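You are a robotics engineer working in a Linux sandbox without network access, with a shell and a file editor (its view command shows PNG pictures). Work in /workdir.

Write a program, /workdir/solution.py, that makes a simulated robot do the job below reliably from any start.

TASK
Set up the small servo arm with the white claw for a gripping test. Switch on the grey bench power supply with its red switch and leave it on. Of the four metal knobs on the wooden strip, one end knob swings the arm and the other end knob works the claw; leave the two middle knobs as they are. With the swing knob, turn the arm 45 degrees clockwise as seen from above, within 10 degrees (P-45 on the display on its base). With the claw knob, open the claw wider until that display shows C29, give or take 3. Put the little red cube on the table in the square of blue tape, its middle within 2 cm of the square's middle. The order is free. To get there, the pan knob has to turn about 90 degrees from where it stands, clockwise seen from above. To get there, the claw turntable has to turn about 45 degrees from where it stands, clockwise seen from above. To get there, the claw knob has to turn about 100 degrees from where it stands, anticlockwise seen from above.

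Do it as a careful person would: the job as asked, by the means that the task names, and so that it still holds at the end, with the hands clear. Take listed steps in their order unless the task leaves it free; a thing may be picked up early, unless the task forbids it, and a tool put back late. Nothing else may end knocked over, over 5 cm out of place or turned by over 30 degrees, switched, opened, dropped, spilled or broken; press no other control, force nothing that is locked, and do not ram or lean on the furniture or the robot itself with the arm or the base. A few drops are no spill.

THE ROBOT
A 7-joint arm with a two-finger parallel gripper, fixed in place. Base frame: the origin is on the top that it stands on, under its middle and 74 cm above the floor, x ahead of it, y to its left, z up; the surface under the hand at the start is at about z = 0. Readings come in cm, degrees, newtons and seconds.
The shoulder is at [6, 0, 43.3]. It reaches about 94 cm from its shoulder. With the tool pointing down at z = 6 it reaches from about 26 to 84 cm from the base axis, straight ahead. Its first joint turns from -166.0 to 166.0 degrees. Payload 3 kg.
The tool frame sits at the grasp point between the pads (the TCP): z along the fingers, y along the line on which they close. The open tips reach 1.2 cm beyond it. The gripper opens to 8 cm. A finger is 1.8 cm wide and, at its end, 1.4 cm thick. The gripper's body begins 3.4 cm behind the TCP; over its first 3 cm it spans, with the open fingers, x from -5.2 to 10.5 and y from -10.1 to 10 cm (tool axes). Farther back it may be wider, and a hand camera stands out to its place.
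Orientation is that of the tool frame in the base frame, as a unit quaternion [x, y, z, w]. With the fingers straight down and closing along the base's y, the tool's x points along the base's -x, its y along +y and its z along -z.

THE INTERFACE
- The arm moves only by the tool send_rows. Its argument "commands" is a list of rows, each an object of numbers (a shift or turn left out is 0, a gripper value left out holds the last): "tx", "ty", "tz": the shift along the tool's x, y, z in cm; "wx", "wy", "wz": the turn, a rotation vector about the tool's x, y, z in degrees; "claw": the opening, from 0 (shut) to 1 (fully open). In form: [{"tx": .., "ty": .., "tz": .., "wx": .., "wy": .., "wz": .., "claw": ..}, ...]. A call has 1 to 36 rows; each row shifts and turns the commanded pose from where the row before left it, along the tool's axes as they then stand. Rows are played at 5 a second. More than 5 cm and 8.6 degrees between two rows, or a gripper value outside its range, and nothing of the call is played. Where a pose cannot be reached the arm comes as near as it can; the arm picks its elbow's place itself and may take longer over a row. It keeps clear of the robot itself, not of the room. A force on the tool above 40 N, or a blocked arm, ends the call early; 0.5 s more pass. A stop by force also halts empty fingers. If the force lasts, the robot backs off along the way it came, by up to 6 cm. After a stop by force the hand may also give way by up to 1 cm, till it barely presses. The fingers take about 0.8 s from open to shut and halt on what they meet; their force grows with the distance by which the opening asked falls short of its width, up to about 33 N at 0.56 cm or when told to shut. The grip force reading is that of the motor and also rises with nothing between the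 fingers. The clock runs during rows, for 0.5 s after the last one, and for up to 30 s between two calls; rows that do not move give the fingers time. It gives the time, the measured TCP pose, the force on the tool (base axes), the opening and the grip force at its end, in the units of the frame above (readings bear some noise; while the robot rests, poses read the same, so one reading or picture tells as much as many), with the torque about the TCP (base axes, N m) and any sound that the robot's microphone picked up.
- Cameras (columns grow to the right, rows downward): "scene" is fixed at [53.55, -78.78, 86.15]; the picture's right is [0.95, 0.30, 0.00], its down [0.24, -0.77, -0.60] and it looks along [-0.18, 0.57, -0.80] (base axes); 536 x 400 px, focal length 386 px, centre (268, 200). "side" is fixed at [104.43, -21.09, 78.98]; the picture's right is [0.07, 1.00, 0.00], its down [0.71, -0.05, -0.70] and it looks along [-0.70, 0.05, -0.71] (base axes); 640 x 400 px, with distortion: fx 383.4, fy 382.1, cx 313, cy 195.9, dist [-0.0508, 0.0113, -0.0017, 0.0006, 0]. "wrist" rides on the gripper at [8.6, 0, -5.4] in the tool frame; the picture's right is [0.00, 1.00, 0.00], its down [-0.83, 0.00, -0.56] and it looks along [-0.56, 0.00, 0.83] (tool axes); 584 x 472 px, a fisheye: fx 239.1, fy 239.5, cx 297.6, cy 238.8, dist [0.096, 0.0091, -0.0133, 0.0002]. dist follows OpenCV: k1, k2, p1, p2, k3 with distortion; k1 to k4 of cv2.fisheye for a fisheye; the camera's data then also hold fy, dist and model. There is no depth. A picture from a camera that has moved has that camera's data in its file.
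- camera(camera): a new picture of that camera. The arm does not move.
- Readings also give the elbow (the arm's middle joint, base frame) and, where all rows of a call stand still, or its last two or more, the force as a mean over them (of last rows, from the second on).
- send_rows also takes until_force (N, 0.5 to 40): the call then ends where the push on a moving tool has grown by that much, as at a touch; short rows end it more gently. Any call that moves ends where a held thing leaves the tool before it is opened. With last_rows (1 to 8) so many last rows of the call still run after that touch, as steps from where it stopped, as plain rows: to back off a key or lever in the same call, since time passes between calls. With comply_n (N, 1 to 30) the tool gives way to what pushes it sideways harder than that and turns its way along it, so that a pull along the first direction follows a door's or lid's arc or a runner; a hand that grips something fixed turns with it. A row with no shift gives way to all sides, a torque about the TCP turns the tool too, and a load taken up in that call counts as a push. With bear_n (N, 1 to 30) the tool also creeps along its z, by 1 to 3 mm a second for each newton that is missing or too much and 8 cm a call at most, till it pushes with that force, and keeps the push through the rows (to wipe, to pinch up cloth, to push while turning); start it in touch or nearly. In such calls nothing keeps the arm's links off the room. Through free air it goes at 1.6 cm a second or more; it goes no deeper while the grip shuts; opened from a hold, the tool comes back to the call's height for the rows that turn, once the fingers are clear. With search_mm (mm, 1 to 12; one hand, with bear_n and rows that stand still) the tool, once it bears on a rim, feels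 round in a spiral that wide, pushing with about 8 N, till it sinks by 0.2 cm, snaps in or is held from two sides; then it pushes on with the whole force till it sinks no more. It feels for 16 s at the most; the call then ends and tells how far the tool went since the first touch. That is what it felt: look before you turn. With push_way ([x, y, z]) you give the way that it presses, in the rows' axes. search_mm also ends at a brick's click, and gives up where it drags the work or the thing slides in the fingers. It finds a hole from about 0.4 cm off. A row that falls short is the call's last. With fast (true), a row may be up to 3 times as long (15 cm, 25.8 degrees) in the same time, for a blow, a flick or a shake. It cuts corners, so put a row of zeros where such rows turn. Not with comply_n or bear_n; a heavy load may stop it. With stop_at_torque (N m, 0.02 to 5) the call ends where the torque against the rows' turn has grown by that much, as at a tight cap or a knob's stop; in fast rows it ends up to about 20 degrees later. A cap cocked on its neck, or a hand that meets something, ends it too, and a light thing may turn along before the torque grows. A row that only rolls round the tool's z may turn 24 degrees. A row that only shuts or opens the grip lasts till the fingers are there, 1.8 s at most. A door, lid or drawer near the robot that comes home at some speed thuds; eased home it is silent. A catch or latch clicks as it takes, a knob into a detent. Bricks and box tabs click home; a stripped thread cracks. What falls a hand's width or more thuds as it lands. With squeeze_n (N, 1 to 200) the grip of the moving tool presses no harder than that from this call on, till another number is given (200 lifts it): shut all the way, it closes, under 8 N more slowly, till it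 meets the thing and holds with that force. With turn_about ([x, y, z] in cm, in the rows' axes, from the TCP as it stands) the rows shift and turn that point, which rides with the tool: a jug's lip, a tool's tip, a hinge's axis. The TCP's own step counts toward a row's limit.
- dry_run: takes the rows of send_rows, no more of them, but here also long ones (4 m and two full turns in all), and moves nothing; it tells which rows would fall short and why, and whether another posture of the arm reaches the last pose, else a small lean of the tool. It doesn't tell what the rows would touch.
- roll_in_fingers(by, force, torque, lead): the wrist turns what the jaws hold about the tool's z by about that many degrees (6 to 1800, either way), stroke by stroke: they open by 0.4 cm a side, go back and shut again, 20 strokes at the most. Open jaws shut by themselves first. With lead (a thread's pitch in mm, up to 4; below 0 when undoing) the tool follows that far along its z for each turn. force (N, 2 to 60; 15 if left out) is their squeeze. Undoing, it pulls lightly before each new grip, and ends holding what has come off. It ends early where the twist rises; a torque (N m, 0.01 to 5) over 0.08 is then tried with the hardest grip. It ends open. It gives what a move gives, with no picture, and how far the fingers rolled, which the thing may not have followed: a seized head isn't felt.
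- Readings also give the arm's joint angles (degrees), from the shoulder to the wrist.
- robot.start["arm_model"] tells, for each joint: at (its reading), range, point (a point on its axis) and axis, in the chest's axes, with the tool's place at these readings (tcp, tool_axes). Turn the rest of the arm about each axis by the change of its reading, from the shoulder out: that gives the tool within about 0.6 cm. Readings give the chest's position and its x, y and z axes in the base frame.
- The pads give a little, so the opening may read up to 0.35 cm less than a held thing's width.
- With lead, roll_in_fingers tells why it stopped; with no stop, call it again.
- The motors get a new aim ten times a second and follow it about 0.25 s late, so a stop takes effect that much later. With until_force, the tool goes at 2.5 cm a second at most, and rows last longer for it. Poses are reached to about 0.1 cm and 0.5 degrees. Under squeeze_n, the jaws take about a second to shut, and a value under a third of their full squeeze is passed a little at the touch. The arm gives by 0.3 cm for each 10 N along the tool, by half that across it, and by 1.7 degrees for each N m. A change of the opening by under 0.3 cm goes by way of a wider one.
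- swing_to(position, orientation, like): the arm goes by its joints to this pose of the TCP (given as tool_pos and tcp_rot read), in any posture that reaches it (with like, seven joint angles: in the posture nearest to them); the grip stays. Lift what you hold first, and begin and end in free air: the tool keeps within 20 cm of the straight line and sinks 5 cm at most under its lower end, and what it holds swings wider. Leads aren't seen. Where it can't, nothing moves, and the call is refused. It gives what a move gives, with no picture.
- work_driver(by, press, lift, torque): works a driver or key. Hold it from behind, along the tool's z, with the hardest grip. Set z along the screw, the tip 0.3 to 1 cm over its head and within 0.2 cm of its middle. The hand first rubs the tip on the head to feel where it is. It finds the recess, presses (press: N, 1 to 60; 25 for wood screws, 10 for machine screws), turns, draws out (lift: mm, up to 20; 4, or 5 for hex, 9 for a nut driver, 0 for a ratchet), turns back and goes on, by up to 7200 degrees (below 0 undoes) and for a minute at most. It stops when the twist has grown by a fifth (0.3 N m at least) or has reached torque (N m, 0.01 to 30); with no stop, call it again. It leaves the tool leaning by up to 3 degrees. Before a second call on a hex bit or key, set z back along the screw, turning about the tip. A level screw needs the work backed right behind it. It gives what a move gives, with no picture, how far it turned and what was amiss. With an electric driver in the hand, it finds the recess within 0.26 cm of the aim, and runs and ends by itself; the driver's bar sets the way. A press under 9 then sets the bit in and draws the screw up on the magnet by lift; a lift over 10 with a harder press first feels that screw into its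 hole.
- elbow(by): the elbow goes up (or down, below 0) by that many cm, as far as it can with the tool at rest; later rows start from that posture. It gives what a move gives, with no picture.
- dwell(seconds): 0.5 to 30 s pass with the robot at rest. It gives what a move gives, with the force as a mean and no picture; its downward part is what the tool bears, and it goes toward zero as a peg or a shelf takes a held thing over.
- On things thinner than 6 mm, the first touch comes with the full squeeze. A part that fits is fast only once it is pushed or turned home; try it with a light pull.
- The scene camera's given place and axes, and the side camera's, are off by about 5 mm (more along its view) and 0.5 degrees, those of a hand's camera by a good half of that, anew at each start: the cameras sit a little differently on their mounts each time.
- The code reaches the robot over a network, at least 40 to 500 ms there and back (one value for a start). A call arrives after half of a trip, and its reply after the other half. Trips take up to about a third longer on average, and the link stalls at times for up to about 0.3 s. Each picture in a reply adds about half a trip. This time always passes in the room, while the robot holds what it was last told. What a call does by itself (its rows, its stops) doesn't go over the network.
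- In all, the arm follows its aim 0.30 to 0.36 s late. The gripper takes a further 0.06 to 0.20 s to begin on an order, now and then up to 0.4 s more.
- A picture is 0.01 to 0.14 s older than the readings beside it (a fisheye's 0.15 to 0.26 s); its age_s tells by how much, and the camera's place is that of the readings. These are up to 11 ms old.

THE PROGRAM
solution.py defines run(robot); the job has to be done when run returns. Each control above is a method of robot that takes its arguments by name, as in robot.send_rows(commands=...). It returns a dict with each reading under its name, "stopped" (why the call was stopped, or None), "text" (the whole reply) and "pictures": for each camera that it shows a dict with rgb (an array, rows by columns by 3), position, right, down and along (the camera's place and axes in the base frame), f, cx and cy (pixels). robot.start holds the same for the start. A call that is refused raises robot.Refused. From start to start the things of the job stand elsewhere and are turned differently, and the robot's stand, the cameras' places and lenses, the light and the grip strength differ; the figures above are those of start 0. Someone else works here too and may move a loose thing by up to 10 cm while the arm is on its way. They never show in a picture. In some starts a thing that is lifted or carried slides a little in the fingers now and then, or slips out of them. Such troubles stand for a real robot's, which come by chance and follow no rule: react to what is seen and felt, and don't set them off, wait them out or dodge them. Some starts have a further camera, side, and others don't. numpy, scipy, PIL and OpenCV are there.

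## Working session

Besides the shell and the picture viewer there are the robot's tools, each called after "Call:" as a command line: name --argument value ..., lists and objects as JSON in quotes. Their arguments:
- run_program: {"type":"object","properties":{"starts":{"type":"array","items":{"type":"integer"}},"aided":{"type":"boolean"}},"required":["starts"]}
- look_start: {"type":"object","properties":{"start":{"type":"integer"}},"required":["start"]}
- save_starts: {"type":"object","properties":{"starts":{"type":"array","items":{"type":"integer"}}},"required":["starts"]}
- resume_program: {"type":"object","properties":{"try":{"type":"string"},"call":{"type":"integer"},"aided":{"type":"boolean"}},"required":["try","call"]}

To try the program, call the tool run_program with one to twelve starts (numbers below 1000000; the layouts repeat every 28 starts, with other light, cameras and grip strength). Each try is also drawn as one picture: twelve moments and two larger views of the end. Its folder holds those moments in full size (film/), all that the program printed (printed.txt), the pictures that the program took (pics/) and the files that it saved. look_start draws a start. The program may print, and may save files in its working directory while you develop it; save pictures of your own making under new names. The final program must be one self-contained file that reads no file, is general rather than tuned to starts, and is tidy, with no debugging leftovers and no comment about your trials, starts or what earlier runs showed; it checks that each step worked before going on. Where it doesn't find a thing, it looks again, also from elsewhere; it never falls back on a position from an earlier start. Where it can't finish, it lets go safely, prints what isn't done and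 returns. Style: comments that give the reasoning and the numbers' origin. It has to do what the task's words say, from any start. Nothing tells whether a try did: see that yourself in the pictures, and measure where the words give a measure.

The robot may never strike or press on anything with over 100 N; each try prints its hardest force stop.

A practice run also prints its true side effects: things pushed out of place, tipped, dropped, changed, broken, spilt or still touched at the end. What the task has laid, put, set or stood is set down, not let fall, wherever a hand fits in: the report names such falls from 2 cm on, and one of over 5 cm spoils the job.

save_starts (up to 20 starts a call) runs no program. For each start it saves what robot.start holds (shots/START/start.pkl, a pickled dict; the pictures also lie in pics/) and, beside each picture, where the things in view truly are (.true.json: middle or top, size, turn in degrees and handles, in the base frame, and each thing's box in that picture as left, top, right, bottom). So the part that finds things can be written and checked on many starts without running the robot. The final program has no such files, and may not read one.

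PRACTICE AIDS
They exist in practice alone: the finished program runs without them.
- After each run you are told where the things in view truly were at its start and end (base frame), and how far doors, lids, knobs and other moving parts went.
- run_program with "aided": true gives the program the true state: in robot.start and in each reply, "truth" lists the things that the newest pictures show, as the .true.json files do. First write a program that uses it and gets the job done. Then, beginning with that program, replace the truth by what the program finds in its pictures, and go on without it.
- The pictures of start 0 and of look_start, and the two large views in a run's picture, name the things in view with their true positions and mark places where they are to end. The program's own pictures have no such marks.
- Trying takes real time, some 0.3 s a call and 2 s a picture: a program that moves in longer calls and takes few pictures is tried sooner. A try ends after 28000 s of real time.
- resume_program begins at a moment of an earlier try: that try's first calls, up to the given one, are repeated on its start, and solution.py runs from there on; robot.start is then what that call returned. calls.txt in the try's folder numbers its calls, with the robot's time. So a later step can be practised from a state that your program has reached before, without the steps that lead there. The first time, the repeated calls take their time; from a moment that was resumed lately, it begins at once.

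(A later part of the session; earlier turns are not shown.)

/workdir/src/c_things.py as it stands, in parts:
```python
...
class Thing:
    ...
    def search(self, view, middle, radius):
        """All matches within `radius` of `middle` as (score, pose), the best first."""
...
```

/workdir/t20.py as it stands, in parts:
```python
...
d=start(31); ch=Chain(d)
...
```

Call:
run_program --starts '[32,59,62,70,37,28]'

```text
start 32: the program ran to its end; ended at 318 s after 155 calls; force stops 0; side effects: none; picture: runs/011_start32/film.png
truly, at the start (base frame, cm): power switch middle [76.8, 1.2, 8.1], turned to -12.0 degrees (shut -12.0, open 12.0); claw turntable middle [46.5, -30.9, 7.5], turned to -0.0 degrees (shut -75.0, open 75.0); claw knob middle [15.6, -36.7, 2.9], turned to 0.0 degrees (shut -150.0, open 150.0); test cube middle [49.6, -21.4, 0.8], turned -114.0 degrees; taped square top [61.8, -30.5, 0.0], turned 0.0 degrees; claw boom middle [51.2, -31.4, 8.6], turned to -0.0 degrees (shut -25.0, open 50.0); servo lead rig plug middle [41.3, -28.4, 2.2], turned 0.0 degrees; claw wrist middle [56.5, -31.1, 7.5], turned to 0.0 degrees (shut -75.0, open 75.0); servo claw rig middle [46.5, -30.5, 2.5], turned 0.0 degrees; green test lead middle [46.0, -16.9, 2.3]; claw thumb middle [60.4, -28.5, 8.8], turned to 17.5 degrees (shut 0.0, open 35.0); claw finger middle [60.4, -32.5, 8.8], turned to 17.5 degrees (shut 0.0, open 35.0); white test lead middle [48.9, -12.1, 2.2]; servo lead middle [19.8, -25.7, 2.0]; crocodile clip middle [11.2, -29.2, 5.3], turned -52.0 degrees; tilt wire middle [7.0, -30.1, 6.1]
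truly, at the end (base frame, cm): power switch middle [76.8, 1.2, 8.1], turned to 12.0 degrees (shut -12.0, open 12.0); claw turntable middle [46.3, -30.8, 7.5], turned to -42.1 degrees (shut -75.0, open 75.0); test cube middle [62.1, -30.4, 0.8], turned -122.0 degrees; taped square top [61.8, -30.5, 0.0], turned 0.0 degrees; claw thumb middle [58.4, -37.7, 8.8], turned to 29.3 degrees (shut 0.0, open 35.0); claw wrist middle [53.5, -37.7, 7.5], turned to 0.0 degrees (shut -75.0, open 75.0); claw finger middle [54.8, -41.6, 8.8], turned to 29.3 degrees (shut 0.0, open 35.0); claw boom middle [49.3, -34.3, 8.6], turned to -0.0 degrees (shut -25.0, open 50.0); servo claw rig middle [46.5, -30.5, 2.5], turned 0.0 degrees; small bolt middle [79.3, -23.3, 0.7], turned 160.0 degrees; servo lead rig plug middle [41.3, -28.4, 2.2], turned 0.0 degrees; small bolt middle [79.9, -21.9, 0.7], turned -160.0 degrees; green test lead middle [46.0, -16.8, 2.3]; small bolt middle [79.6, -20.7, 0.7], turned 24.0 degrees; screw dish middle [81.0, -22.0, 1.3], turned 0.0 degrees; small bolt middle [81.5, -23.9, 0.7], turned 8.0 degrees
truly, parts that move: power switch turns from -12 (shut) to 12 (open) degrees: -12 at the start, -12 to 12 on the way, 12 at the end; claw turntable turns from -75 (shut) to 75 (open) degrees: -0 at the start, -42.1 to -0 on the way, -42.1 at the end; claw knob turns from -150 (shut) to 150 (open) degrees: 0 at the start, 0 to 104.2 on the way, 104.2 at the end; claw boom turns from -25 (shut) to 50 (open) degrees: -0 at the start, -0 to -0 on the way, -0 at the end; claw wrist turns from -75 (shut) to 75 (open) degrees: 0 at the start, 0 to 0 on the way, 0 at the end; claw thumb turns from 0 (shut) to 35 (open) degrees: 17.5 at the start, 17.5 to 29.3 on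 the way, 29.3 at the end; claw finger turns from 0 (shut) to 35 (open) degrees: 17.5 at the start, 17.5 to 29.3 on the way, 29.3 at the end; voltage dial turns from 0 (shut) to 270 (open) degrees: 112.5 at the start, 112.5 to 112.5 on the way, 112.5 at the end
Done: the supply is on, the display shows P-42 and C29, and the cube is in the square.

start 59: the program ran to its end; ended at 303 s after 169 calls; force stops 0; side effects: none; picture: runs/011_start59/film.png
truly, at the start (base frame, cm): power switch middle [76.8, 1.2, 8.1], turned to -12.0 degrees (shut -12.0, open 12.0); claw turntable middle [46.5, -30.9, 7.5], turned to -0.0 degrees (shut -75.0, open 75.0); test cube middle [60.3, -10.2, 0.8], turned 21.0 degrees; taped square top [61.8, -30.5, 0.0], turned 0.0 degrees; claw thumb middle [60.4, -28.5, 8.8], turned to 17.5 degrees (shut 0.0, open 35.0); claw boom middle [51.2, -31.4, 8.6], turned to -0.0 degrees (shut -25.0, open 50.0); claw wrist middle [56.5, -31.1, 7.5], turned to 0.0 degrees (shut -75.0, open 75.0); claw finger middle [60.4, -32.5, 8.8], turned to 17.5 degrees (shut 0.0, open 35.0); green test lead middle [46.0, -16.9, 2.3]; white test lead middle [48.9, -12.1, 2.2]; servo lead rig plug middle [41.3, -28.4, 2.2], turned 0.0 degrees; servo claw rig middle [46.5, -30.5, 2.5], turned 0.0 degrees; screw dish middle [81.0, -22.0, 1.3], turned 0.0 degrees; banana plug middle [76.0, 7.0, 9.1], turned 0.0 degrees; voltage dial middle [83.5, 0.3, 8.9], turned to 112.5 degrees (shut 0.0, open 270.0); bench power supply middle [81.0, 2.1, 4.2], turned 0.0 degrees
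truly, at the end (base frame, cm): power switch middle [76.8, 1.2, 8.1], turned to 12.0 degrees (shut -12.0, open 12.0); claw turntable middle [46.3, -30.8, 7.5], turned to -42.0 degrees (shut -75.0, open 75.0); test cube middle [62.0, -30.5, 0.8], turned -151.0 degrees; taped square top [61.8, -30.5, 0.0], turned 0.0 degrees; claw thumb middle [58.4, -37.7, 8.8], turned to 29.1 degrees (shut 0.0, open 35.0); claw wrist middle [53.5, -37.7, 7.5], turned to 0.0 degrees (shut -75.0, open 75.0); claw finger middle [54.9, -41.5, 8.8], turned to 29.1 degrees (shut 0.0, open 35.0); claw boom middle [49.3, -34.3, 8.6], turned to -0.0 degrees (shut -25.0, open 50.0); servo claw rig middle [46.5, -30.5, 2.5], turned 0.0 degrees; small bolt middle [79.3, -23.3, 0.7], turned 160.0 degrees; servo lead rig plug middle [41.3, -28.4, 2.2], turned 0.0 degrees; green test lead middle [46.0, -16.9, 2.3]; small bolt middle [79.9, -21.9, 0.7], turned -160.0 degrees; small bolt middle [79.6, -20.7, 0.7], turned 24.0 degrees; screw dish middle [81.0, -22.0, 1.3], turned 0.0 degrees; small bolt middle [81.5, -23.9, 0.7], turned 8.0 degrees
truly, parts that move: power switch turns from -12 (shut) to 12 (open) degrees: -12 at the start, -12 to 12 on the way, 12 at the end; claw turntable turns from -75 (shut) to 75 (open) degrees: -0 at the start, -42 to -0 on the way, -42 at the end; claw thumb turns from 0 (shut) to 35 (open) degrees: 17.5 at the start, 17.5 to 29.1 on the way, 29.1 at the end; claw boom turns from -25 (shut) to 50 (open) degrees: -0 at the start, -0 to -0 on the way, -0 at the end; claw wrist turns from -75 (shut) to 75 (open) degrees: 0 at the start, 0 to 0 on the way, 0 at the end; claw finger turns from 0 (shut) to 35 (open) degrees: 17.5 at the start, 17.5 to 29.1 on the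 way, 29.1 at the end; voltage dial turns from 0 (shut) to 270 (open) degrees: 112.5 at the start, 112.5 to 112.5 on the way, 112.5 at the end; claw knob turns from -150 (shut) to 150 (open) degrees: 0 at the start, 0 to 103.9 on the way, 103.9 at the end
Done: the supply is on, the display shows P-42 and C29, and the cube is in the square.

start 62: the program ran to its end; ended at 697 s after 355 calls; force stops 0; side effects: none; picture: runs/011_start62/film.png
truly, at the start (base frame, cm): power switch middle [-1.2, 66.8, 8.1], turned to -12.0 degrees (shut -12.0, open 12.0); pan knob middle [42.6, -1.9, 2.9], turned to 0.0 degrees (shut -150.0, open 150.0); claw turntable middle [30.8, 36.5, 7.5], turned to -0.0 degrees (shut -75.0, open 75.0); claw knob middle [36.7, 5.6, 2.9], turned to 0.0 degrees (shut -150.0, open 150.0); test cube middle [41.5, 47.8, 0.8], turned -174.0 degrees; taped square top [30.5, 51.8, 0.0], turned 90.0 degrees; claw boom middle [31.4, 41.2, 8.6], turned to -0.0 degrees (shut -25.0, open 50.0); servo lead rig plug middle [28.4, 31.3, 2.2], turned 90.0 degrees; servo claw rig middle [30.5, 36.5, 2.5], turned 90.0 degrees; claw wrist middle [31.1, 46.5, 7.5], turned to 0.0 degrees (shut -75.0, open 75.0); claw finger middle [32.5, 50.4, 8.8], turned to 17.5 degrees (shut 0.0, open 35.0); claw thumb middle [28.5, 50.4, 8.8], turned to 17.5 degrees (shut 0.0, open 35.0); tilt knob middle [38.7, 3.1, 2.9], turned to -50.0 degrees (shut -150.0, open 150.0); servo lead middle [25.7, 9.8, 2.0]; roll knob middle [40.6, 0.6, 2.9], turned to -0.0 degrees (shut -150.0, open 150.0); knob board middle [37.8, 1.3, 2.0], turned 128.0 degrees
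truly, at the end (base frame, cm): power switch middle [-1.2, 66.8, 8.1], turned to 12.0 degrees (shut -12.0, open 12.0); pan knob middle [42.6, -1.7, 2.9], turned to -91.7 degrees (shut -150.0, open 150.0); claw turntable middle [30.7, 36.3, 7.5], turned to -45.4 degrees (shut -75.0, open 75.0); claw knob middle [36.6, 5.6, 2.9], turned to 95.1 degrees (shut -150.0, open 150.0); test cube middle [30.8, 52.1, 0.8], turned -135.0 degrees; taped square top [30.5, 51.8, 0.0], turned 90.0 degrees; claw thumb middle [38.3, 47.9, 8.8], turned to 28.9 degrees (shut 0.0, open 35.0); claw wrist middle [38.0, 43.1, 7.5], turned to 0.0 degrees (shut -75.0, open 75.0); claw finger middle [42.0, 44.2, 8.8], turned to 28.9 degrees (shut 0.0, open 35.0); claw boom middle [34.5, 39.1, 8.6], turned to -0.1 degrees (shut -25.0, open 50.0); servo claw rig middle [30.5, 36.5, 2.5], turned 90.0 degrees; small bolt middle [23.3, 69.3, 0.7], turned -110.0 degrees; small bolt middle [21.9, 69.9, 0.7], turned -70.0 degrees; servo lead rig plug middle [28.4, 31.3, 2.2], turned 90.0 degrees; small bolt middle [20.7, 69.7, 0.7], turned 114.0 degrees; green test lead middle [16.8, 36.0, 2.3]
truly, parts that move: power switch turns from -12 (shut) to 12 (open) degrees: -12 at the start, -12 to 12 on the way, 12 at the end; pan knob turns from -150 (shut) to 150 (open) degrees: 0 at the start, -91.7 to 98.9 on the way, -91.7 at the end; claw turntable turns from -75 (shut) to 75 (open) degrees: -0 at the start, -45.4 to 49.4 on the way, -45.4 at the end; claw knob turns from -150 (shut) to 150 (open) degrees: 0 at the start, 0 to 95.2 on the way, 95.1 at the end; claw boom turns from -25 (shut) to 50 (open) degrees: -0 at the start, -0.1 to -0 on the way, -0.1 at the end; claw wrist turns from -75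 (shut) to 75 (open) degrees: 0 at the start, 0 to 0 on the way, 0 at the end; claw finger turns from 0 (shut) to 35 (open) degrees: 17.5 at the start, 17.5 to 28.9 on the way, 28.9 at the end; claw thumb turns from 0 (shut) to 35 (open) degrees: 17.5 at the start, 17.5 to 28.9 on the way, 28.9 at the end
Done: the supply is on, the display shows P-45 and C29, and the cube is in the square.

start 70: the program ran to its end; ended at 300 s after 160 calls; force stops 0; side effects: none; picture: runs/011_start70/film.png
truly, at the start (base frame, cm): power switch middle [76.8, 1.2, 8.1], turned to -12.0 degrees (shut -12.0, open 12.0); pan knob middle [8.1, -42.6, 2.9], turned to 0.0 degrees (shut -150.0, open 150.0); claw turntable middle [46.5, -30.9, 7.5], turned to -0.0 degrees (shut -75.0, open 75.0); claw knob middle [15.6, -36.7, 2.9], turned to 0.0 degrees (shut -150.0, open 150.0); test cube middle [69.2, -15.3, 0.8], turned 117.0 degrees; taped square top [61.8, -30.5, 0.0], turned 0.0 degrees; white test lead middle [48.9, -12.1, 2.2]; green test lead middle [46.0, -16.9, 2.3]; claw boom middle [51.2, -31.4, 8.6], turned to -0.0 degrees (shut -25.0, open 50.0); claw thumb middle [60.4, -28.5, 8.8], turned to 17.5 degrees (shut 0.0, open 35.0); claw wrist middle [56.5, -31.1, 7.5], turned to 0.0 degrees (shut -75.0, open 75.0); servo lead rig plug middle [41.3, -28.4, 2.2], turned 0.0 degrees; claw finger middle [60.4, -32.5, 8.8], turned to 17.5 degrees (shut 0.0, open 35.0); servo claw rig middle [46.5, -30.5, 2.5], turned 0.0 degrees; banana plug middle [76.0, 7.0, 9.1], turned 0.0 degrees; flux remover bottle middle [57.4, 12.8, 58.2], turned 10.0 degrees
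truly, at the end (base frame, cm): power switch middle [76.8, 1.2, 8.1], turned to 12.0 degrees (shut -12.0, open 12.0); pan knob middle [8.2, -42.7, 2.9], turned to -86.1 degrees (shut -150.0, open 150.0); claw turntable middle [46.3, -30.8, 7.5], turned to -42.1 degrees (shut -75.0, open 75.0); claw knob middle [15.6, -36.7, 2.9], turned to 95.5 degrees (shut -150.0, open 150.0); test cube middle [61.7, -30.9, 0.8], turned 60.0 degrees; taped square top [61.8, -30.5, 0.0], turned 0.0 degrees; claw thumb middle [58.3, -37.7, 8.8], turned to 28.9 degrees (shut 0.0, open 35.0); claw wrist middle [53.5, -37.7, 7.5], turned to 0.0 degrees (shut -75.0, open 75.0); claw finger middle [54.9, -41.6, 8.8], turned to 28.9 degrees (shut 0.0, open 35.0); claw boom middle [49.3, -34.3, 8.6], turned to -0.0 degrees (shut -25.0, open 50.0); servo claw rig middle [46.5, -30.5, 2.5], turned 0.0 degrees; small bolt middle [79.3, -23.3, 0.7], turned 160.0 degrees; servo lead rig plug middle [41.3, -28.4, 2.2], turned 0.0 degrees; green test lead middle [46.0, -16.9, 2.3]; small bolt middle [79.9, -21.9, 0.7], turned -160.0 degrees; small bolt middle [79.6, -20.7, 0.7], turned 24.0 degrees
truly, parts that move: power switch turns from -12 (shut) to 12 (open) degrees: -12 at the start, -12 to 12 on the way, 12 at the end; pan knob turns from -150 (shut) to 150 (open) degrees: 0 at the start, -86.1 to 1.8 on the way, -86.1 at the end; claw turntable turns from -75 (shut) to 75 (open) degrees: -0 at the start, -42.1 to -0 on the way, -42.1 at the end; claw knob turns from -150 (shut) to 150 (open) degrees: 0 at the start, 0 to 95.5 on the way, 95.5 at the end; claw boom turns from -25 (shut) to 50 (open) degrees: -0 at the start, -0 to -0 on the way, -0 at the end; claw thumb turns from 0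 (shut) to 35 (open) degrees: 17.5 at the start, 17.5 to 28.9 on the way, 28.9 at the end; claw wrist turns from -75 (shut) to 75 (open) degrees: 0 at the start, 0 to 0 on the way, 0 at the end; claw finger turns from 0 (shut) to 35 (open) degrees: 17.5 at the start, 17.5 to 28.9 on the way, 28.9 at the end
Done: the supply is on, the display shows P-42 and C29, and the cube is in the square.

start 37: the program ran to its end; ended at 340 s after 198 calls; force stops 0; side effects: none; picture: runs/011_start37/film.png
truly, at the start (base frame, cm): power switch middle [76.8, 1.2, 8.1], turned to -12.0 degrees (shut -12.0, open 12.0); pan knob middle [8.1, -42.6, 2.9], turned to 0.0 degrees (shut -150.0, open 150.0); claw turntable middle [46.5, -30.9, 7.5], turned to -0.0 degrees (shut -75.0, open 75.0); claw knob middle [15.6, -36.7, 2.9], turned to 0.0 degrees (shut -150.0, open 150.0); test cube middle [56.4, -8.0, 0.8], turned 22.0 degrees; taped square top [61.8, -30.5, 0.0], turned 0.0 degrees; claw boom middle [51.2, -31.4, 8.6], turned to -0.0 degrees (shut -25.0, open 50.0); green test lead middle [46.0, -16.9, 2.3]; claw thumb middle [60.4, -28.5, 8.8], turned to 17.5 degrees (shut 0.0, open 35.0); claw wrist middle [56.5, -31.1, 7.5], turned to 0.0 degrees (shut -75.0, open 75.0); white test lead middle [48.9, -12.1, 2.2]; claw finger middle [60.4, -32.5, 8.8], turned to 17.5 degrees (shut 0.0, open 35.0); servo claw rig middle [46.5, -30.5, 2.5], turned 0.0 degrees; servo lead middle [19.8, -25.7, 2.0]; flux remover bottle middle [57.4, 12.8, 58.2], turned 10.0 degrees; parts jar middle [74.0, 11.0, 50.5], turned 0.0 degrees
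truly, at the end (base frame, cm): power switch middle [76.8, 1.2, 8.1], turned to 12.0 degrees (shut -12.0, open 12.0); pan knob middle [8.0, -42.6, 2.9], turned to -84.7 degrees (shut -150.0, open 150.0); claw turntable middle [46.3, -30.8, 7.5], turned to -41.7 degrees (shut -75.0, open 75.0); claw knob middle [15.5, -36.8, 2.9], turned to 106.3 degrees (shut -150.0, open 150.0); test cube middle [61.8, -30.6, 0.8], turned -150.0 degrees; taped square top [61.8, -30.5, 0.0], turned 0.0 degrees; claw thumb middle [58.4, -37.6, 8.8], turned to 28.8 degrees (shut 0.0, open 35.0); claw wrist middle [53.6, -37.6, 7.5], turned to 0.0 degrees (shut -75.0, open 75.0); claw finger middle [54.9, -41.5, 8.8], turned to 28.8 degrees (shut 0.0, open 35.0); claw boom middle [49.4, -34.3, 8.6], turned to -0.0 degrees (shut -25.0, open 50.0); servo claw rig middle [46.5, -30.5, 2.5], turned 0.0 degrees; small bolt middle [79.3, -23.3, 0.7], turned 160.0 degrees; servo lead rig plug middle [41.3, -28.4, 2.2], turned 0.0 degrees; green test lead middle [46.0, -16.9, 2.3]; small bolt middle [79.9, -21.9, 0.7], turned -160.0 degrees; small bolt middle [79.6, -20.7, 0.7], turned 24.0 degrees
truly, parts that move: power switch turns from -12 (shut) to 12 (open) degrees: -12 at the start, -12 to 12 on the way, 12 at the end; pan knob turns from -150 (shut) to 150 (open) degrees: 0 at the start, -84.7 to 2.3 on the way, -84.7 at the end; claw turntable turns from -75 (shut) to 75 (open) degrees: -0 at the start, -41.7 to -0 on the way, -41.7 at the end; claw knob turns from -150 (shut) to 150 (open) degrees: 0 at the start, -0.2 to 106.3 on the way, 106.3 at the end; claw boom turns from -25 (shut) to 50 (open) degrees: -0 at the start, -0 to -0 on the way, -0 at the end; claw thumb turns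 from 0 (shut) to 35 (open) degrees: 17.5 at the start, 17.5 to 28.8 on the way, 28.8 at the end; claw wrist turns from -75 (shut) to 75 (open) degrees: 0 at the start, 0 to 0 on the way, 0 at the end; claw finger turns from 0 (shut) to 35 (open) degrees: 17.5 at the start, 17.5 to 28.8 on the way, 28.8 at the end
Done: the supply is on, the display shows P-42 and C29, and the cube is in the square.

start 28: the program ran to its end; ended at 284 s after 158 calls; force stops 0; side effects: none; picture: runs/011_start28/film.png
truly, at the start (base frame, cm): power switch middle [76.8, 1.2, 8.1], turned to -12.0 degrees (shut -12.0, open 12.0); claw turntable middle [46.5, -30.9, 7.5], turned to -0.0 degrees (shut -75.0, open 75.0); test cube middle [66.3, -47.6, 0.8], turned -35.0 degrees; taped square top [61.8, -30.5, 0.0], turned 0.0 degrees; white test lead middle [48.9, -12.1, 2.2]; green test lead middle [46.0, -16.9, 2.3]; servo lead rig plug middle [41.3, -28.4, 2.2], turned 0.0 degrees; banana plug middle [76.0, 7.0, 9.1], turned 0.0 degrees; flux remover bottle middle [57.4, 12.8, 58.2], turned 10.0 degrees; claw boom middle [51.2, -31.4, 8.6], turned to -0.0 degrees (shut -25.0, open 50.0); claw thumb middle [60.4, -28.5, 8.8], turned to 17.5 degrees (shut 0.0, open 35.0); claw wrist middle [56.5, -31.1, 7.5], turned to 0.0 degrees (shut -75.0, open 75.0); servo claw rig middle [46.5, -30.5, 2.5], turned 0.0 degrees; servo lead middle [19.8, -25.7, 2.0]; banana plug middle [80.8, 7.0, 9.1], turned 0.0 degrees; claw finger middle [60.4, -32.5, 8.8], turned to 17.5 degrees (shut 0.0, open 35.0)
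truly, at the end (base frame, cm): power switch middle [76.8, 1.2, 8.1], turned to 12.0 degrees (shut -12.0, open 12.0); claw turntable middle [46.3, -30.8, 7.5], turned to -41.9 degrees (shut -75.0, open 75.0); test cube middle [61.9, -30.5, 0.8], turned 60.0 degrees; taped square top [61.8, -30.5, 0.0], turned 0.0 degrees; claw thumb middle [58.4, -37.7, 8.8], turned to 28.8 degrees (shut 0.0, open 35.0); claw wrist middle [53.5, -37.6, 7.5], turned to 0.0 degrees (shut -75.0, open 75.0); claw finger middle [54.9, -41.5, 8.8], turned to 28.8 degrees (shut 0.0, open 35.0); claw boom middle [49.3, -34.3, 8.6], turned to -0.0 degrees (shut -25.0, open 50.0); servo claw rig middle [46.5, -30.5, 2.5], turned 0.0 degrees; small bolt middle [79.3, -23.3, 0.7], turned 160.0 degrees; servo lead rig plug middle [41.3, -28.4, 2.2], turned 0.0 degrees; green test lead middle [46.0, -16.9, 2.3]; small bolt middle [79.9, -21.9, 0.7], turned -160.0 degrees; small bolt middle [79.6, -20.7, 0.7], turned 24.0 degrees; screw dish middle [81.0, -22.0, 1.3], turned 0.0 degrees; small bolt middle [81.5, -23.9, 0.7], turned 8.0 degrees
truly, parts that move: power switch turns from -12 (shut) to 12 (open) degrees: -12 at the start, -12 to 12 on the way, 12 at the end; claw turntable turns from -75 (shut) to 75 (open) degrees: -0 at the start, -41.9 to -0 on the way, -41.9 at the end; claw boom turns from -25 (shut) to 50 (open) degrees: -0 at the start, -0 to -0 on the way, -0 at the end; claw thumb turns from 0 (shut) to 35 (open) degrees: 17.5 at the start, 17.5 to 28.8 on the way, 28.8 at the end; claw wrist turns from -75 (shut) to 75 (open) degrees: 0 at the start, 0 to 0 on the way, 0 at the end; claw finger turns from 0 (shut) to 35 (open) degrees: 17.5 at the start, 17.5 to 28.8 on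 the way, 28.8 at the end; voltage dial turns from 0 (shut) to 270 (open) degrees: 112.5 at the start, 112.5 to 112.5 on the way, 112.5 at the end; claw knob turns from -150 (shut) to 150 (open) degrees: 0 at the start, -0.1 to 94.1 on the way, 94.1 at the end
Done: the supply is on, the display shows P-42 and C29, and the cube is in the square.
```

```bash
cd /workdir && cat > audit.py <<'E'
import sys,re,glob,os
for run in sorted(sum([glob.glob(f'runs/{a}_start*') for a in sys.argv[1:]],[])):
    T=open(run+'/trace.txt').read().split('\n')
    cl=[float(re.findall(r'\[\s*(-?[\d.]+)\s*\]',l)[-1]) for l in T if (' swing True' in l or ' feel ' in l) and re.findall(r'\[\s*(-?[\d.]+)\s*\]',l)]
    tx=[(float(l.split()[2]),float(l.split()[4])) for l in T if l.startswith('  text')]
    dq=[float(re.search(r'dq ([\d.]+)',l)[1]) for l in T if ' swing True' in l]
    print(run[5:],'side' if os.path.exists(run+'/pics/000_side.png') else 'NOSIDE','clear %.1f'%min(cl),'dq %.0f'%max(dq),'refused',sum('swing False' in l for l in T),'text %.2f/%.2f'%(min(t[0] for t in tx),min(t[1] for t in tx)),'lit',[l.split()[1] for l in T if l.startswith('  lit')],'noway',sum(l.startswith('!! go') for l in T))
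    print('   ',' '.join(l.split()[1] if l.startswith('  text') else '(%s %s w%s)'%('roll',l.split()[1],l.split()[2]) for l in T if l.startswith('  text') or l.startswith('    roll')))
    for l in T:
        if l.startswith('plan') or (l.startswith('!!') and not l.startswith('!! go')): print('   ',l[:170])
E
python3 audit.py 011
```

```text
011_start28 side clear 2.8 dq 4 refused 0 text 0.90/0.07 lit ['0.00', '0.74'] noway 0
    P0T0R0C18 (roll -96 w0.52) P0T0R0C29 (roll 90 w0.54) P-42T0R0C29 P-42T0R0C29
    plan [ 66.35 -47.89  48.38] pan -42 grip 318 0 57 landing 420 0 hops 11
011_start32 side clear 2.8 dq 4 refused 0 text 0.86/0.06 lit ['0.00', '0.75'] noway 0
    P0T0R0C18 (roll -96 w0.53) P0T0R0C29 (roll 90 w0.55) P-42T0R0C29 P-42T0R0C29
    plan [ 49.87 -21.74  56.25] pan -42 grip 68 0 186 landing 58 0 hops 3
011_start37 side clear 2.8 dq 4 refused 0 text 0.92/0.08 lit ['0.00', '0.65'] noway 0
    P0T0R0C18 (roll -96 w0.54) P0T0R0C27 (roll -17 w0.53) P0T0R0C29 (roll 90 w0.51) P-42T0R0C29 P-42T0R0C29
    plan [56.07 -8.1  25.62] pan -42 grip 206 -10 137 landing 390 -10 hops 9
011_start59 side clear 2.9 dq 4 refused 0 text 0.86/0.06 lit ['0.00', '0.75'] noway 0
    P0T0R0C18 (roll -96 w0.49) P0T0R0C29 (roll 90 w0.52) P-42T0R0C29 P-42T0R0C29
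    plan [ 60.2  -10.39  21.75] pan -42 grip 202 -10 100 landing 30 -10 hops 9
011_start62 side clear 3.4 dq 5 refused 0 text 0.72/0.01 lit ['0.00', '0.74'] noway 0
    P0T0R0C18 (roll -96 w0.55) P0T0R0C29 (roll 90 w0.42) P26T0R0C29 P26T0R0C29 P-26T0R0C29 (roll 38 w0.4) P-44T0R0C29 (roll -105 w0.41) P7T0R0C29 (roll -86 w0.41) P49T0R0C29 P49T0R0C29 (roll 105 w0.36) P-1T0R0C29 (roll 88 w0.38) P-45T0R0C29 P-45T0R0C29
    plan [ 41.38  47.75 102.12] pan 50 grip 372 0 3 landing 405 0 hops 2
    plan [41.72 47.96 10.5 ] pan 49 grip 10 0 18 landing 405 0 hops 2
011_start70 side clear 2.7 dq 4 refused 0 text 0.62/0.00 lit ['0.00', '0.65'] noway 0
    P-6T0R0C1 P0T0R0C18 (roll -96 w0.53) P0T0R0C29 (roll 90 w0.53) P-42T0R0C29 P-42T0R0C29
    plan [ 69.18 -15.53  24.75] pan -42 grip 103 15 121 landing 61 0 hops 2
```

View /workdir/runs/011_start32/film.png

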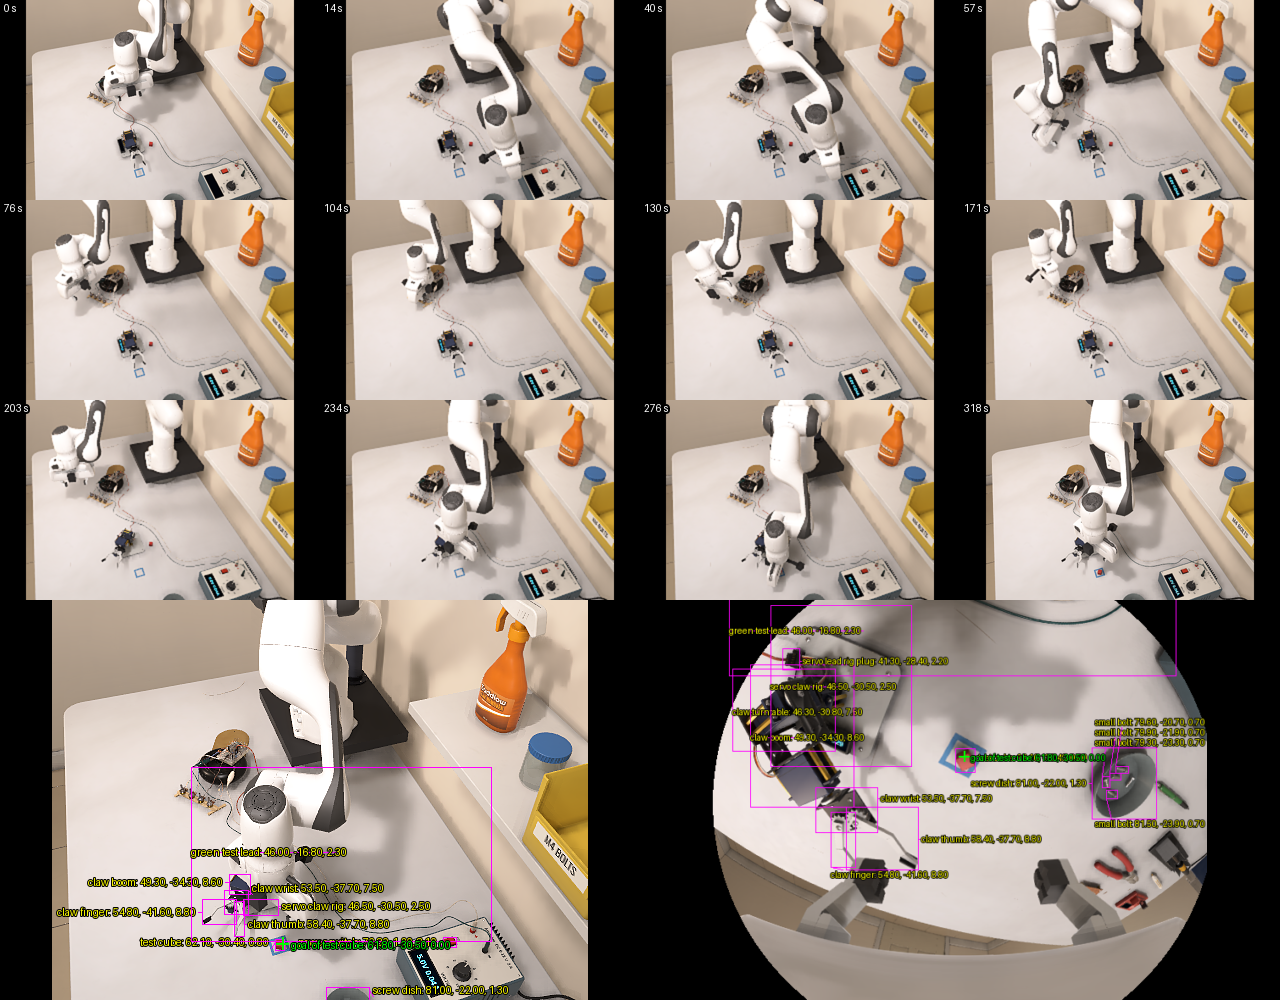

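```bash
cd /workdir; ls; ls src; wc -l src/*.py; cat mk.sh
```

```text
__pycache__
audit.py
dev1.py
dev2.py
dev3.py
ek.py
explib.py
geo.py
kin.py
lib.py
mk.sh
mont.py
o1.txt
o2.txt
pics
runs
shots
solution.py
src
src_bak1
start0
t1.py
t10.py
t11.py
t12.py
t13.py
t14.py
t15.py
t16.py
t17.py
t18.py
t19.py
t2.py
t20.py
t21.py
t22.py
t23.py
t24.py
t25.py
t26.py
t27.py
t28.py
t29.py
t3.py
t4.py
t5.py
t6.py
t7.py
t8.py
t9.py
tab.py
v
a_head.py
b_view.py
c_things.py
c_x_display.py
d_arm.py
f_job.py
  133 src/a_head.py
  117 src/b_view.py
  110 src/c_things.py
   88 src/c_x_display.py
  300 src/d_arm.py
  497 src/f_job.py
 1245 total
#!/bin/sh
# assemble solution.py; optional argument: a dev tail
cd /workdir
cat $(ls src/[a-f]_*.py) $1 > solution.py
python3 -m py_compile solution.py
```

```bash
cd /workdir; cat src/a_*.py src/b_*.py
```

```text
"""Set up the servo arm with the white claw for a gripping test.

The supply is switched on first, because the rig only follows its knobs, and only shows its
angles, under power. The end knobs are then turned until the rig's display shows the wanted
values, and the cube is put into the taped square once the claw no longer hangs over it.

Every thing is found by laying a small model of its shape and colours over the pictures: roughly
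from afar, then exactly from close by with the hand camera. Units are cm, degrees and newtons.
A "pose" is (x, y, heading) on the table. Sizes were measured on the things themselves.
"""
import itertools
import re
from collections import namedtuple

import cv2
import numpy as np
from scipy.ndimage import map_coordinates, maximum_filter
from scipy.spatial.transform import Rotation

# The task's figures. It allows 10 degrees, 3 counts and 2 cm; half of that at most is accepted.
WANTED = {"P": -45, "C": 29}
CLOSE_ENOUGH = {"P": 3, "C": 1}
CUBE_CLOSE_ENOUGH = 1.0
# Degrees of knob, anticlockwise from above, per count: 90 for P 0 to -45, 100 for C 17.5 to 29.
KNOB_PER_COUNT = {"P": 2.0, "C": 8.7}


class Unfinished(Exception):
    """A step that could not be done."""


class NoWay(Unfinished):
    """None of the stances asked for can be reached."""

    def __init__(self):
        super().__init__("the hand has no free way there")


# ---------------------------------------------------------------------------------- geometry

def placed(poses, points):
    """Points given in a thing's own frame, in the base frame, for one pose or many."""
    poses = np.asarray(poses, float)
    points = np.asarray(points, float)
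    if points.ndim > 1:
        poses = poses[..., None, :]
    cos, sin = np.cos(np.radians(poses[..., 2])), np.sin(np.radians(poses[..., 2]))
    x, y, z = np.moveaxis(points, -1, 0)
    return np.stack([poses[..., 0] + cos * x - sin * y,
                     poses[..., 1] + sin * x + cos * y, z + 0 * cos], -1)


def own_frame(pose, points):
    """Base frame points in the frame of a thing at this pose."""
    return placed((0, 0, -pose[2]), np.asarray(points, float) - (pose[0], pose[1], 0))


def grid(*axes):
    """All combinations of the given values, one to a row."""
    return np.stack(np.meshgrid(*axes, indexing="ij"), -1).reshape(-1, len(axes)).astype(float)


def outline(left, right, front, back, z, count=7):
    """Points along the four sides of a level rectangle."""
    xs, ys = (np.linspace(a, b, count + 2)[1:-1] for a, b in ((left, right), (front, back)))
    return np.vstack([grid(xs, [front, back], [z]), grid([left, right], ys, [z])])


def circle(x, y, z, radius, count=12):
    turn = np.linspace(0, 2 * np.pi, count, endpoint=False)
    return np.c_[x + radius * np.cos(turn), y + radius * np.sin(turn), np.full(count, z)]


def stepped(keys, steps):
    """The keys, with as many values between them as keep each change within `steps`."""
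    legs = [np.linspace(a, b, int(np.ceil(np.abs((b - a) / steps).max())) + 1)[1:]
            for a, b in itertools.pairwise(keys)]
    return np.vstack([keys[0], *legs])


def wrapped(angle, period=360):
    return (angle + period / 2) % period - period / 2


def apart(a, b):
    """Distance on the table between two points or poses."""
    return float(np.hypot(a[0] - b[0], a[1] - b[1]))


def bearing(start, end):
    return float(np.degrees(np.arctan2(end[1] - start[1], end[0] - start[0])))


def hand_turned(facing, lean=0.0):
    """Fingers down, the camera's side toward the heading `facing`; lean raises that side."""
    angles = np.stack(np.broadcast_arrays(facing, lean), -1) + (-180, 180)
    return Rotation.from_euler("ZY", angles, degrees=True)


Box = namedtuple("Box", "pose low high")


def gap(boxes, points):
    """Distance from each point to the nearest of the boxes, below zero inside one."""
    gaps = [np.full(np.shape(points)[:-1], 100.0)]
    for box in boxes:
        inside = own_frame(box.pose, points)
        over = np.maximum(np.subtract(box.low, inside), inside - box.high)
        gaps.append(np.linalg.norm(np.maximum(over, 0), axis=-1) + np.minimum(over.max(-1), 0))
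    return np.min(gaps, axis=0)


def in_sight(eye, boxes, points):
    """Whether the line from the eye to each point is free of the boxes (under 14 cm high)."""
    way = eye - points
    steps = np.arange(0.5, 14, 0.7)[:, None, None] / way[:, 2:]
    return gap(boxes, points + steps * way).min(0) > 0


def climb(score, start, steps, rounds=5):
    """The best value of three parameters, by ever finer grids; score rates many at once."""
    best, offsets = np.array(start, float), grid(*[range(-2, 3)] * 3)
    for fineness in 0.5 ** np.arange(rounds):
        # A grid is moved on while its best point lies on its border.
        for _ in range(4):
            scores = score(best + offsets * steps * fineness)
            # The tiny pull to the middle keeps a flat top from making the answer wander.
            index = np.argmax(scores - 1e-7 * np.abs(offsets).sum(1))
            best = best + offsets[index] * steps * fineness
            if np.abs(offsets[index]).max() < 2:
                break
    return best, float(scores[index])


# ---------------------------------------------------------------------------------- pictures

# The hand camera's place and axes (right, down, along) in the tool frame, from the robot's data.
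CAMERA_PLACE = np.array([8.62, 0.0, -5.48])
CAMERA_AXES = np.array([[0, 1, 0], [-0.827, 0, -0.5625], [-0.5625, 0, 0.827]]).T


def ramp(values, zero, one):
    return np.clip((values - zero) / (one - zero), 0, 1)


def colour_maps(rgb):
    """How much each pixel looks like each material, from 0 to 1.

    Colours are log ratios to the bare table, which is the commonest bright neutral colour in any
    picture; that takes out exposure and colour cast. On this scale (red over green, green over
    blue) the red plastic is (1.0, 0.1), the wood (0.13, 0.24), the wall (0.05, 0.1), the tape
    (-0.33, -0.25) and the displays' light (-0.5, -0.05). Shadows are no darker than -0.6.
    """
    pixels = rgb.reshape(-1, 3)[::7].astype(float)
    peak = pixels.max(1)
    bright = pixels[(peak >= np.percentile(peak, 45)) & (peak < 253)]
    if len(bright) < 100:
        bright = pixels
    spread = np.ptp(bright, axis=1) / (bright.max(1) + 1)
    table = np.median(bright[spread <= np.percentile(spread, 60)], axis=0)
    smooth = cv2.GaussianBlur(rgb.astype(np.float32), (0, 0), 0.7)
    red, light, blue = np.moveaxis(np.log((smooth + 10) / (table + 10)), -1, 0)
    warm, yellow = red - light, light - blue
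    return {
        "light": light,
        "green": rgb[..., 1] / table[1],
        "dark": ramp(light, -0.6, -1.3),
        "red": ramp(warm - yellow, 0.2, 0.55),
        "wood": ramp(yellow, 0.08, 0.2) * ramp(warm, 0.45, 0.3) * ramp(light, -0.95, -0.65),
        "tape": ramp(-warm, 0.05, 0.25) * ramp(-yellow, 0.08, 0.18) * ramp(light, -1.3, -1.0),
        "glow": ramp(-warm, 0.05, 0.3) * ramp(yellow, -0.25, -0.15) * ramp(light, -1.4, -0.6),
        "clutter": ramp(light, -0.55, -0.8),
    }


class View:
    """One picture with its camera. mount_error is the hand camera's, in the tool frame."""

    def __init__(self, picture, mount_error=None):
        self.picture = picture
        self.eye = np.array(picture["position"], float)
        self.axes = np.array([picture[name] for name in ("right", "down", "along")], float).T
        self.maps = colour_maps(picture["rgb"])
        self.on_hand = mount_error is not None
        self.tool_axes = self.axes @ CAMERA_AXES.T
        if self.on_hand:
            self.eye += self.tool_axes @ mount_error

    def project(self, points):
        """Column and row of each point, and whether the picture covers it."""
        camera = self.picture
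        x, y, z = np.moveaxis((points - self.eye) @ self.axes, -1, 0)
        k = np.r_[camera.get("dist", []), np.zeros(5)]
        off_axis = np.arctan2(np.hypot(x, y), z)
        if camera.get("model") == "fisheye":
            bent = off_axis * np.polyval([k[3], k[2], k[1], k[0], 1], off_axis ** 2)
            scale = bent / np.maximum(np.hypot(x, y), 1e-9)
            u, v = x * scale, y * scale
        else:
            x, y = x / np.maximum(z, 1), y / np.maximum(z, 1)
            r2 = np.minimum(x * x + y * y, 4)
            scale = np.polyval([k[4], k[1], k[0], 1], r2)
            u = x * scale + 2 * k[2] * x * y + k[3] * (r2 + 2 * x * x)
            v = y * scale + 2 * k[3] * x * y + k[2] * (r2 + 2 * y * y)
        column = camera["cx"] + camera["f"] * u
        row = camera["cy"] + camera.get("fy", camera["f"]) * v
        rows, columns = camera["rgb"].shape[:2]
        # The fisheye's image circle ends 62 degrees off its axis.
        covered = ((off_axis < np.radians(60)) & (column > 0) & (column < columns - 1)
                   & (row > 0) & (row < rows - 1))
        if self.on_hand:
            # The gripper's body hides all that lies over 68 degrees from the fingers' way.
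            ray = (points - self.eye) @ self.tool_axes
            covered &= -ray[..., 0] < 2.5 * ray[..., 2]
        return column, row, covered

    def sample(self, name, points):
        """A colour map's values at these points (0 where not covered), and which are covered."""
        column, row, covered = self.project(points)
        values = np.zeros(covered.shape)
        values[covered] = map_coordinates(self.maps[name], [row[covered], column[covered]], order=1)
        return values, covered


def find_mount_error(picture, opening):
    """How far the hand camera really sits from its given place, and how well that fits (to 1).

    It is off by up to 6 mm, as much as a knob is thick. The dark pads are in every picture at
    known places, so the camera is shifted until their four outer edges fall into place.
    """
    view = View(picture, np.zeros(3))
    inside, outside = [], []
    back = opening / 2 + 0.86
    for side, u in itertools.product((1, -1), np.linspace(0.15, 0.85, 6)):
        for point, outward in (((0.89, back + 0.02 - 0.5 * u, 0.78), (0, 0, 0.1)),
                               ((0.89, back - 0.02 + 0.04 * u, 1.38 * u - 0.6), (0, 0.07, 0)),
                               ((0.89 - 1.86 * u, back - 0.02, -0.6), (0, 0.07, 0)),
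                               ((-0.97, back - 0.02 - 0.5 * u, -0.6), (-0.14, 0, 0))):
            inside.append(np.subtract(point, outward) * (1, side, 1))
            outside.append(np.add(point, outward) * (1, side, 1))

    def contrast(errors):
        dark, light = (view.sample("light", view.eye + (np.array(points) - CAMERA_PLACE
                                                        - errors[:, None]) @ view.tool_axes.T)[0]
                       for points in (inside, outside))
        return np.tanh((light - dark) / 0.6).mean(1)

    errors = grid(*[np.arange(-1, 1.01, 0.1)] * 3)
    return climb(contrast, errors[np.argmax(contrast(errors))], 0.04, rounds=3)
```

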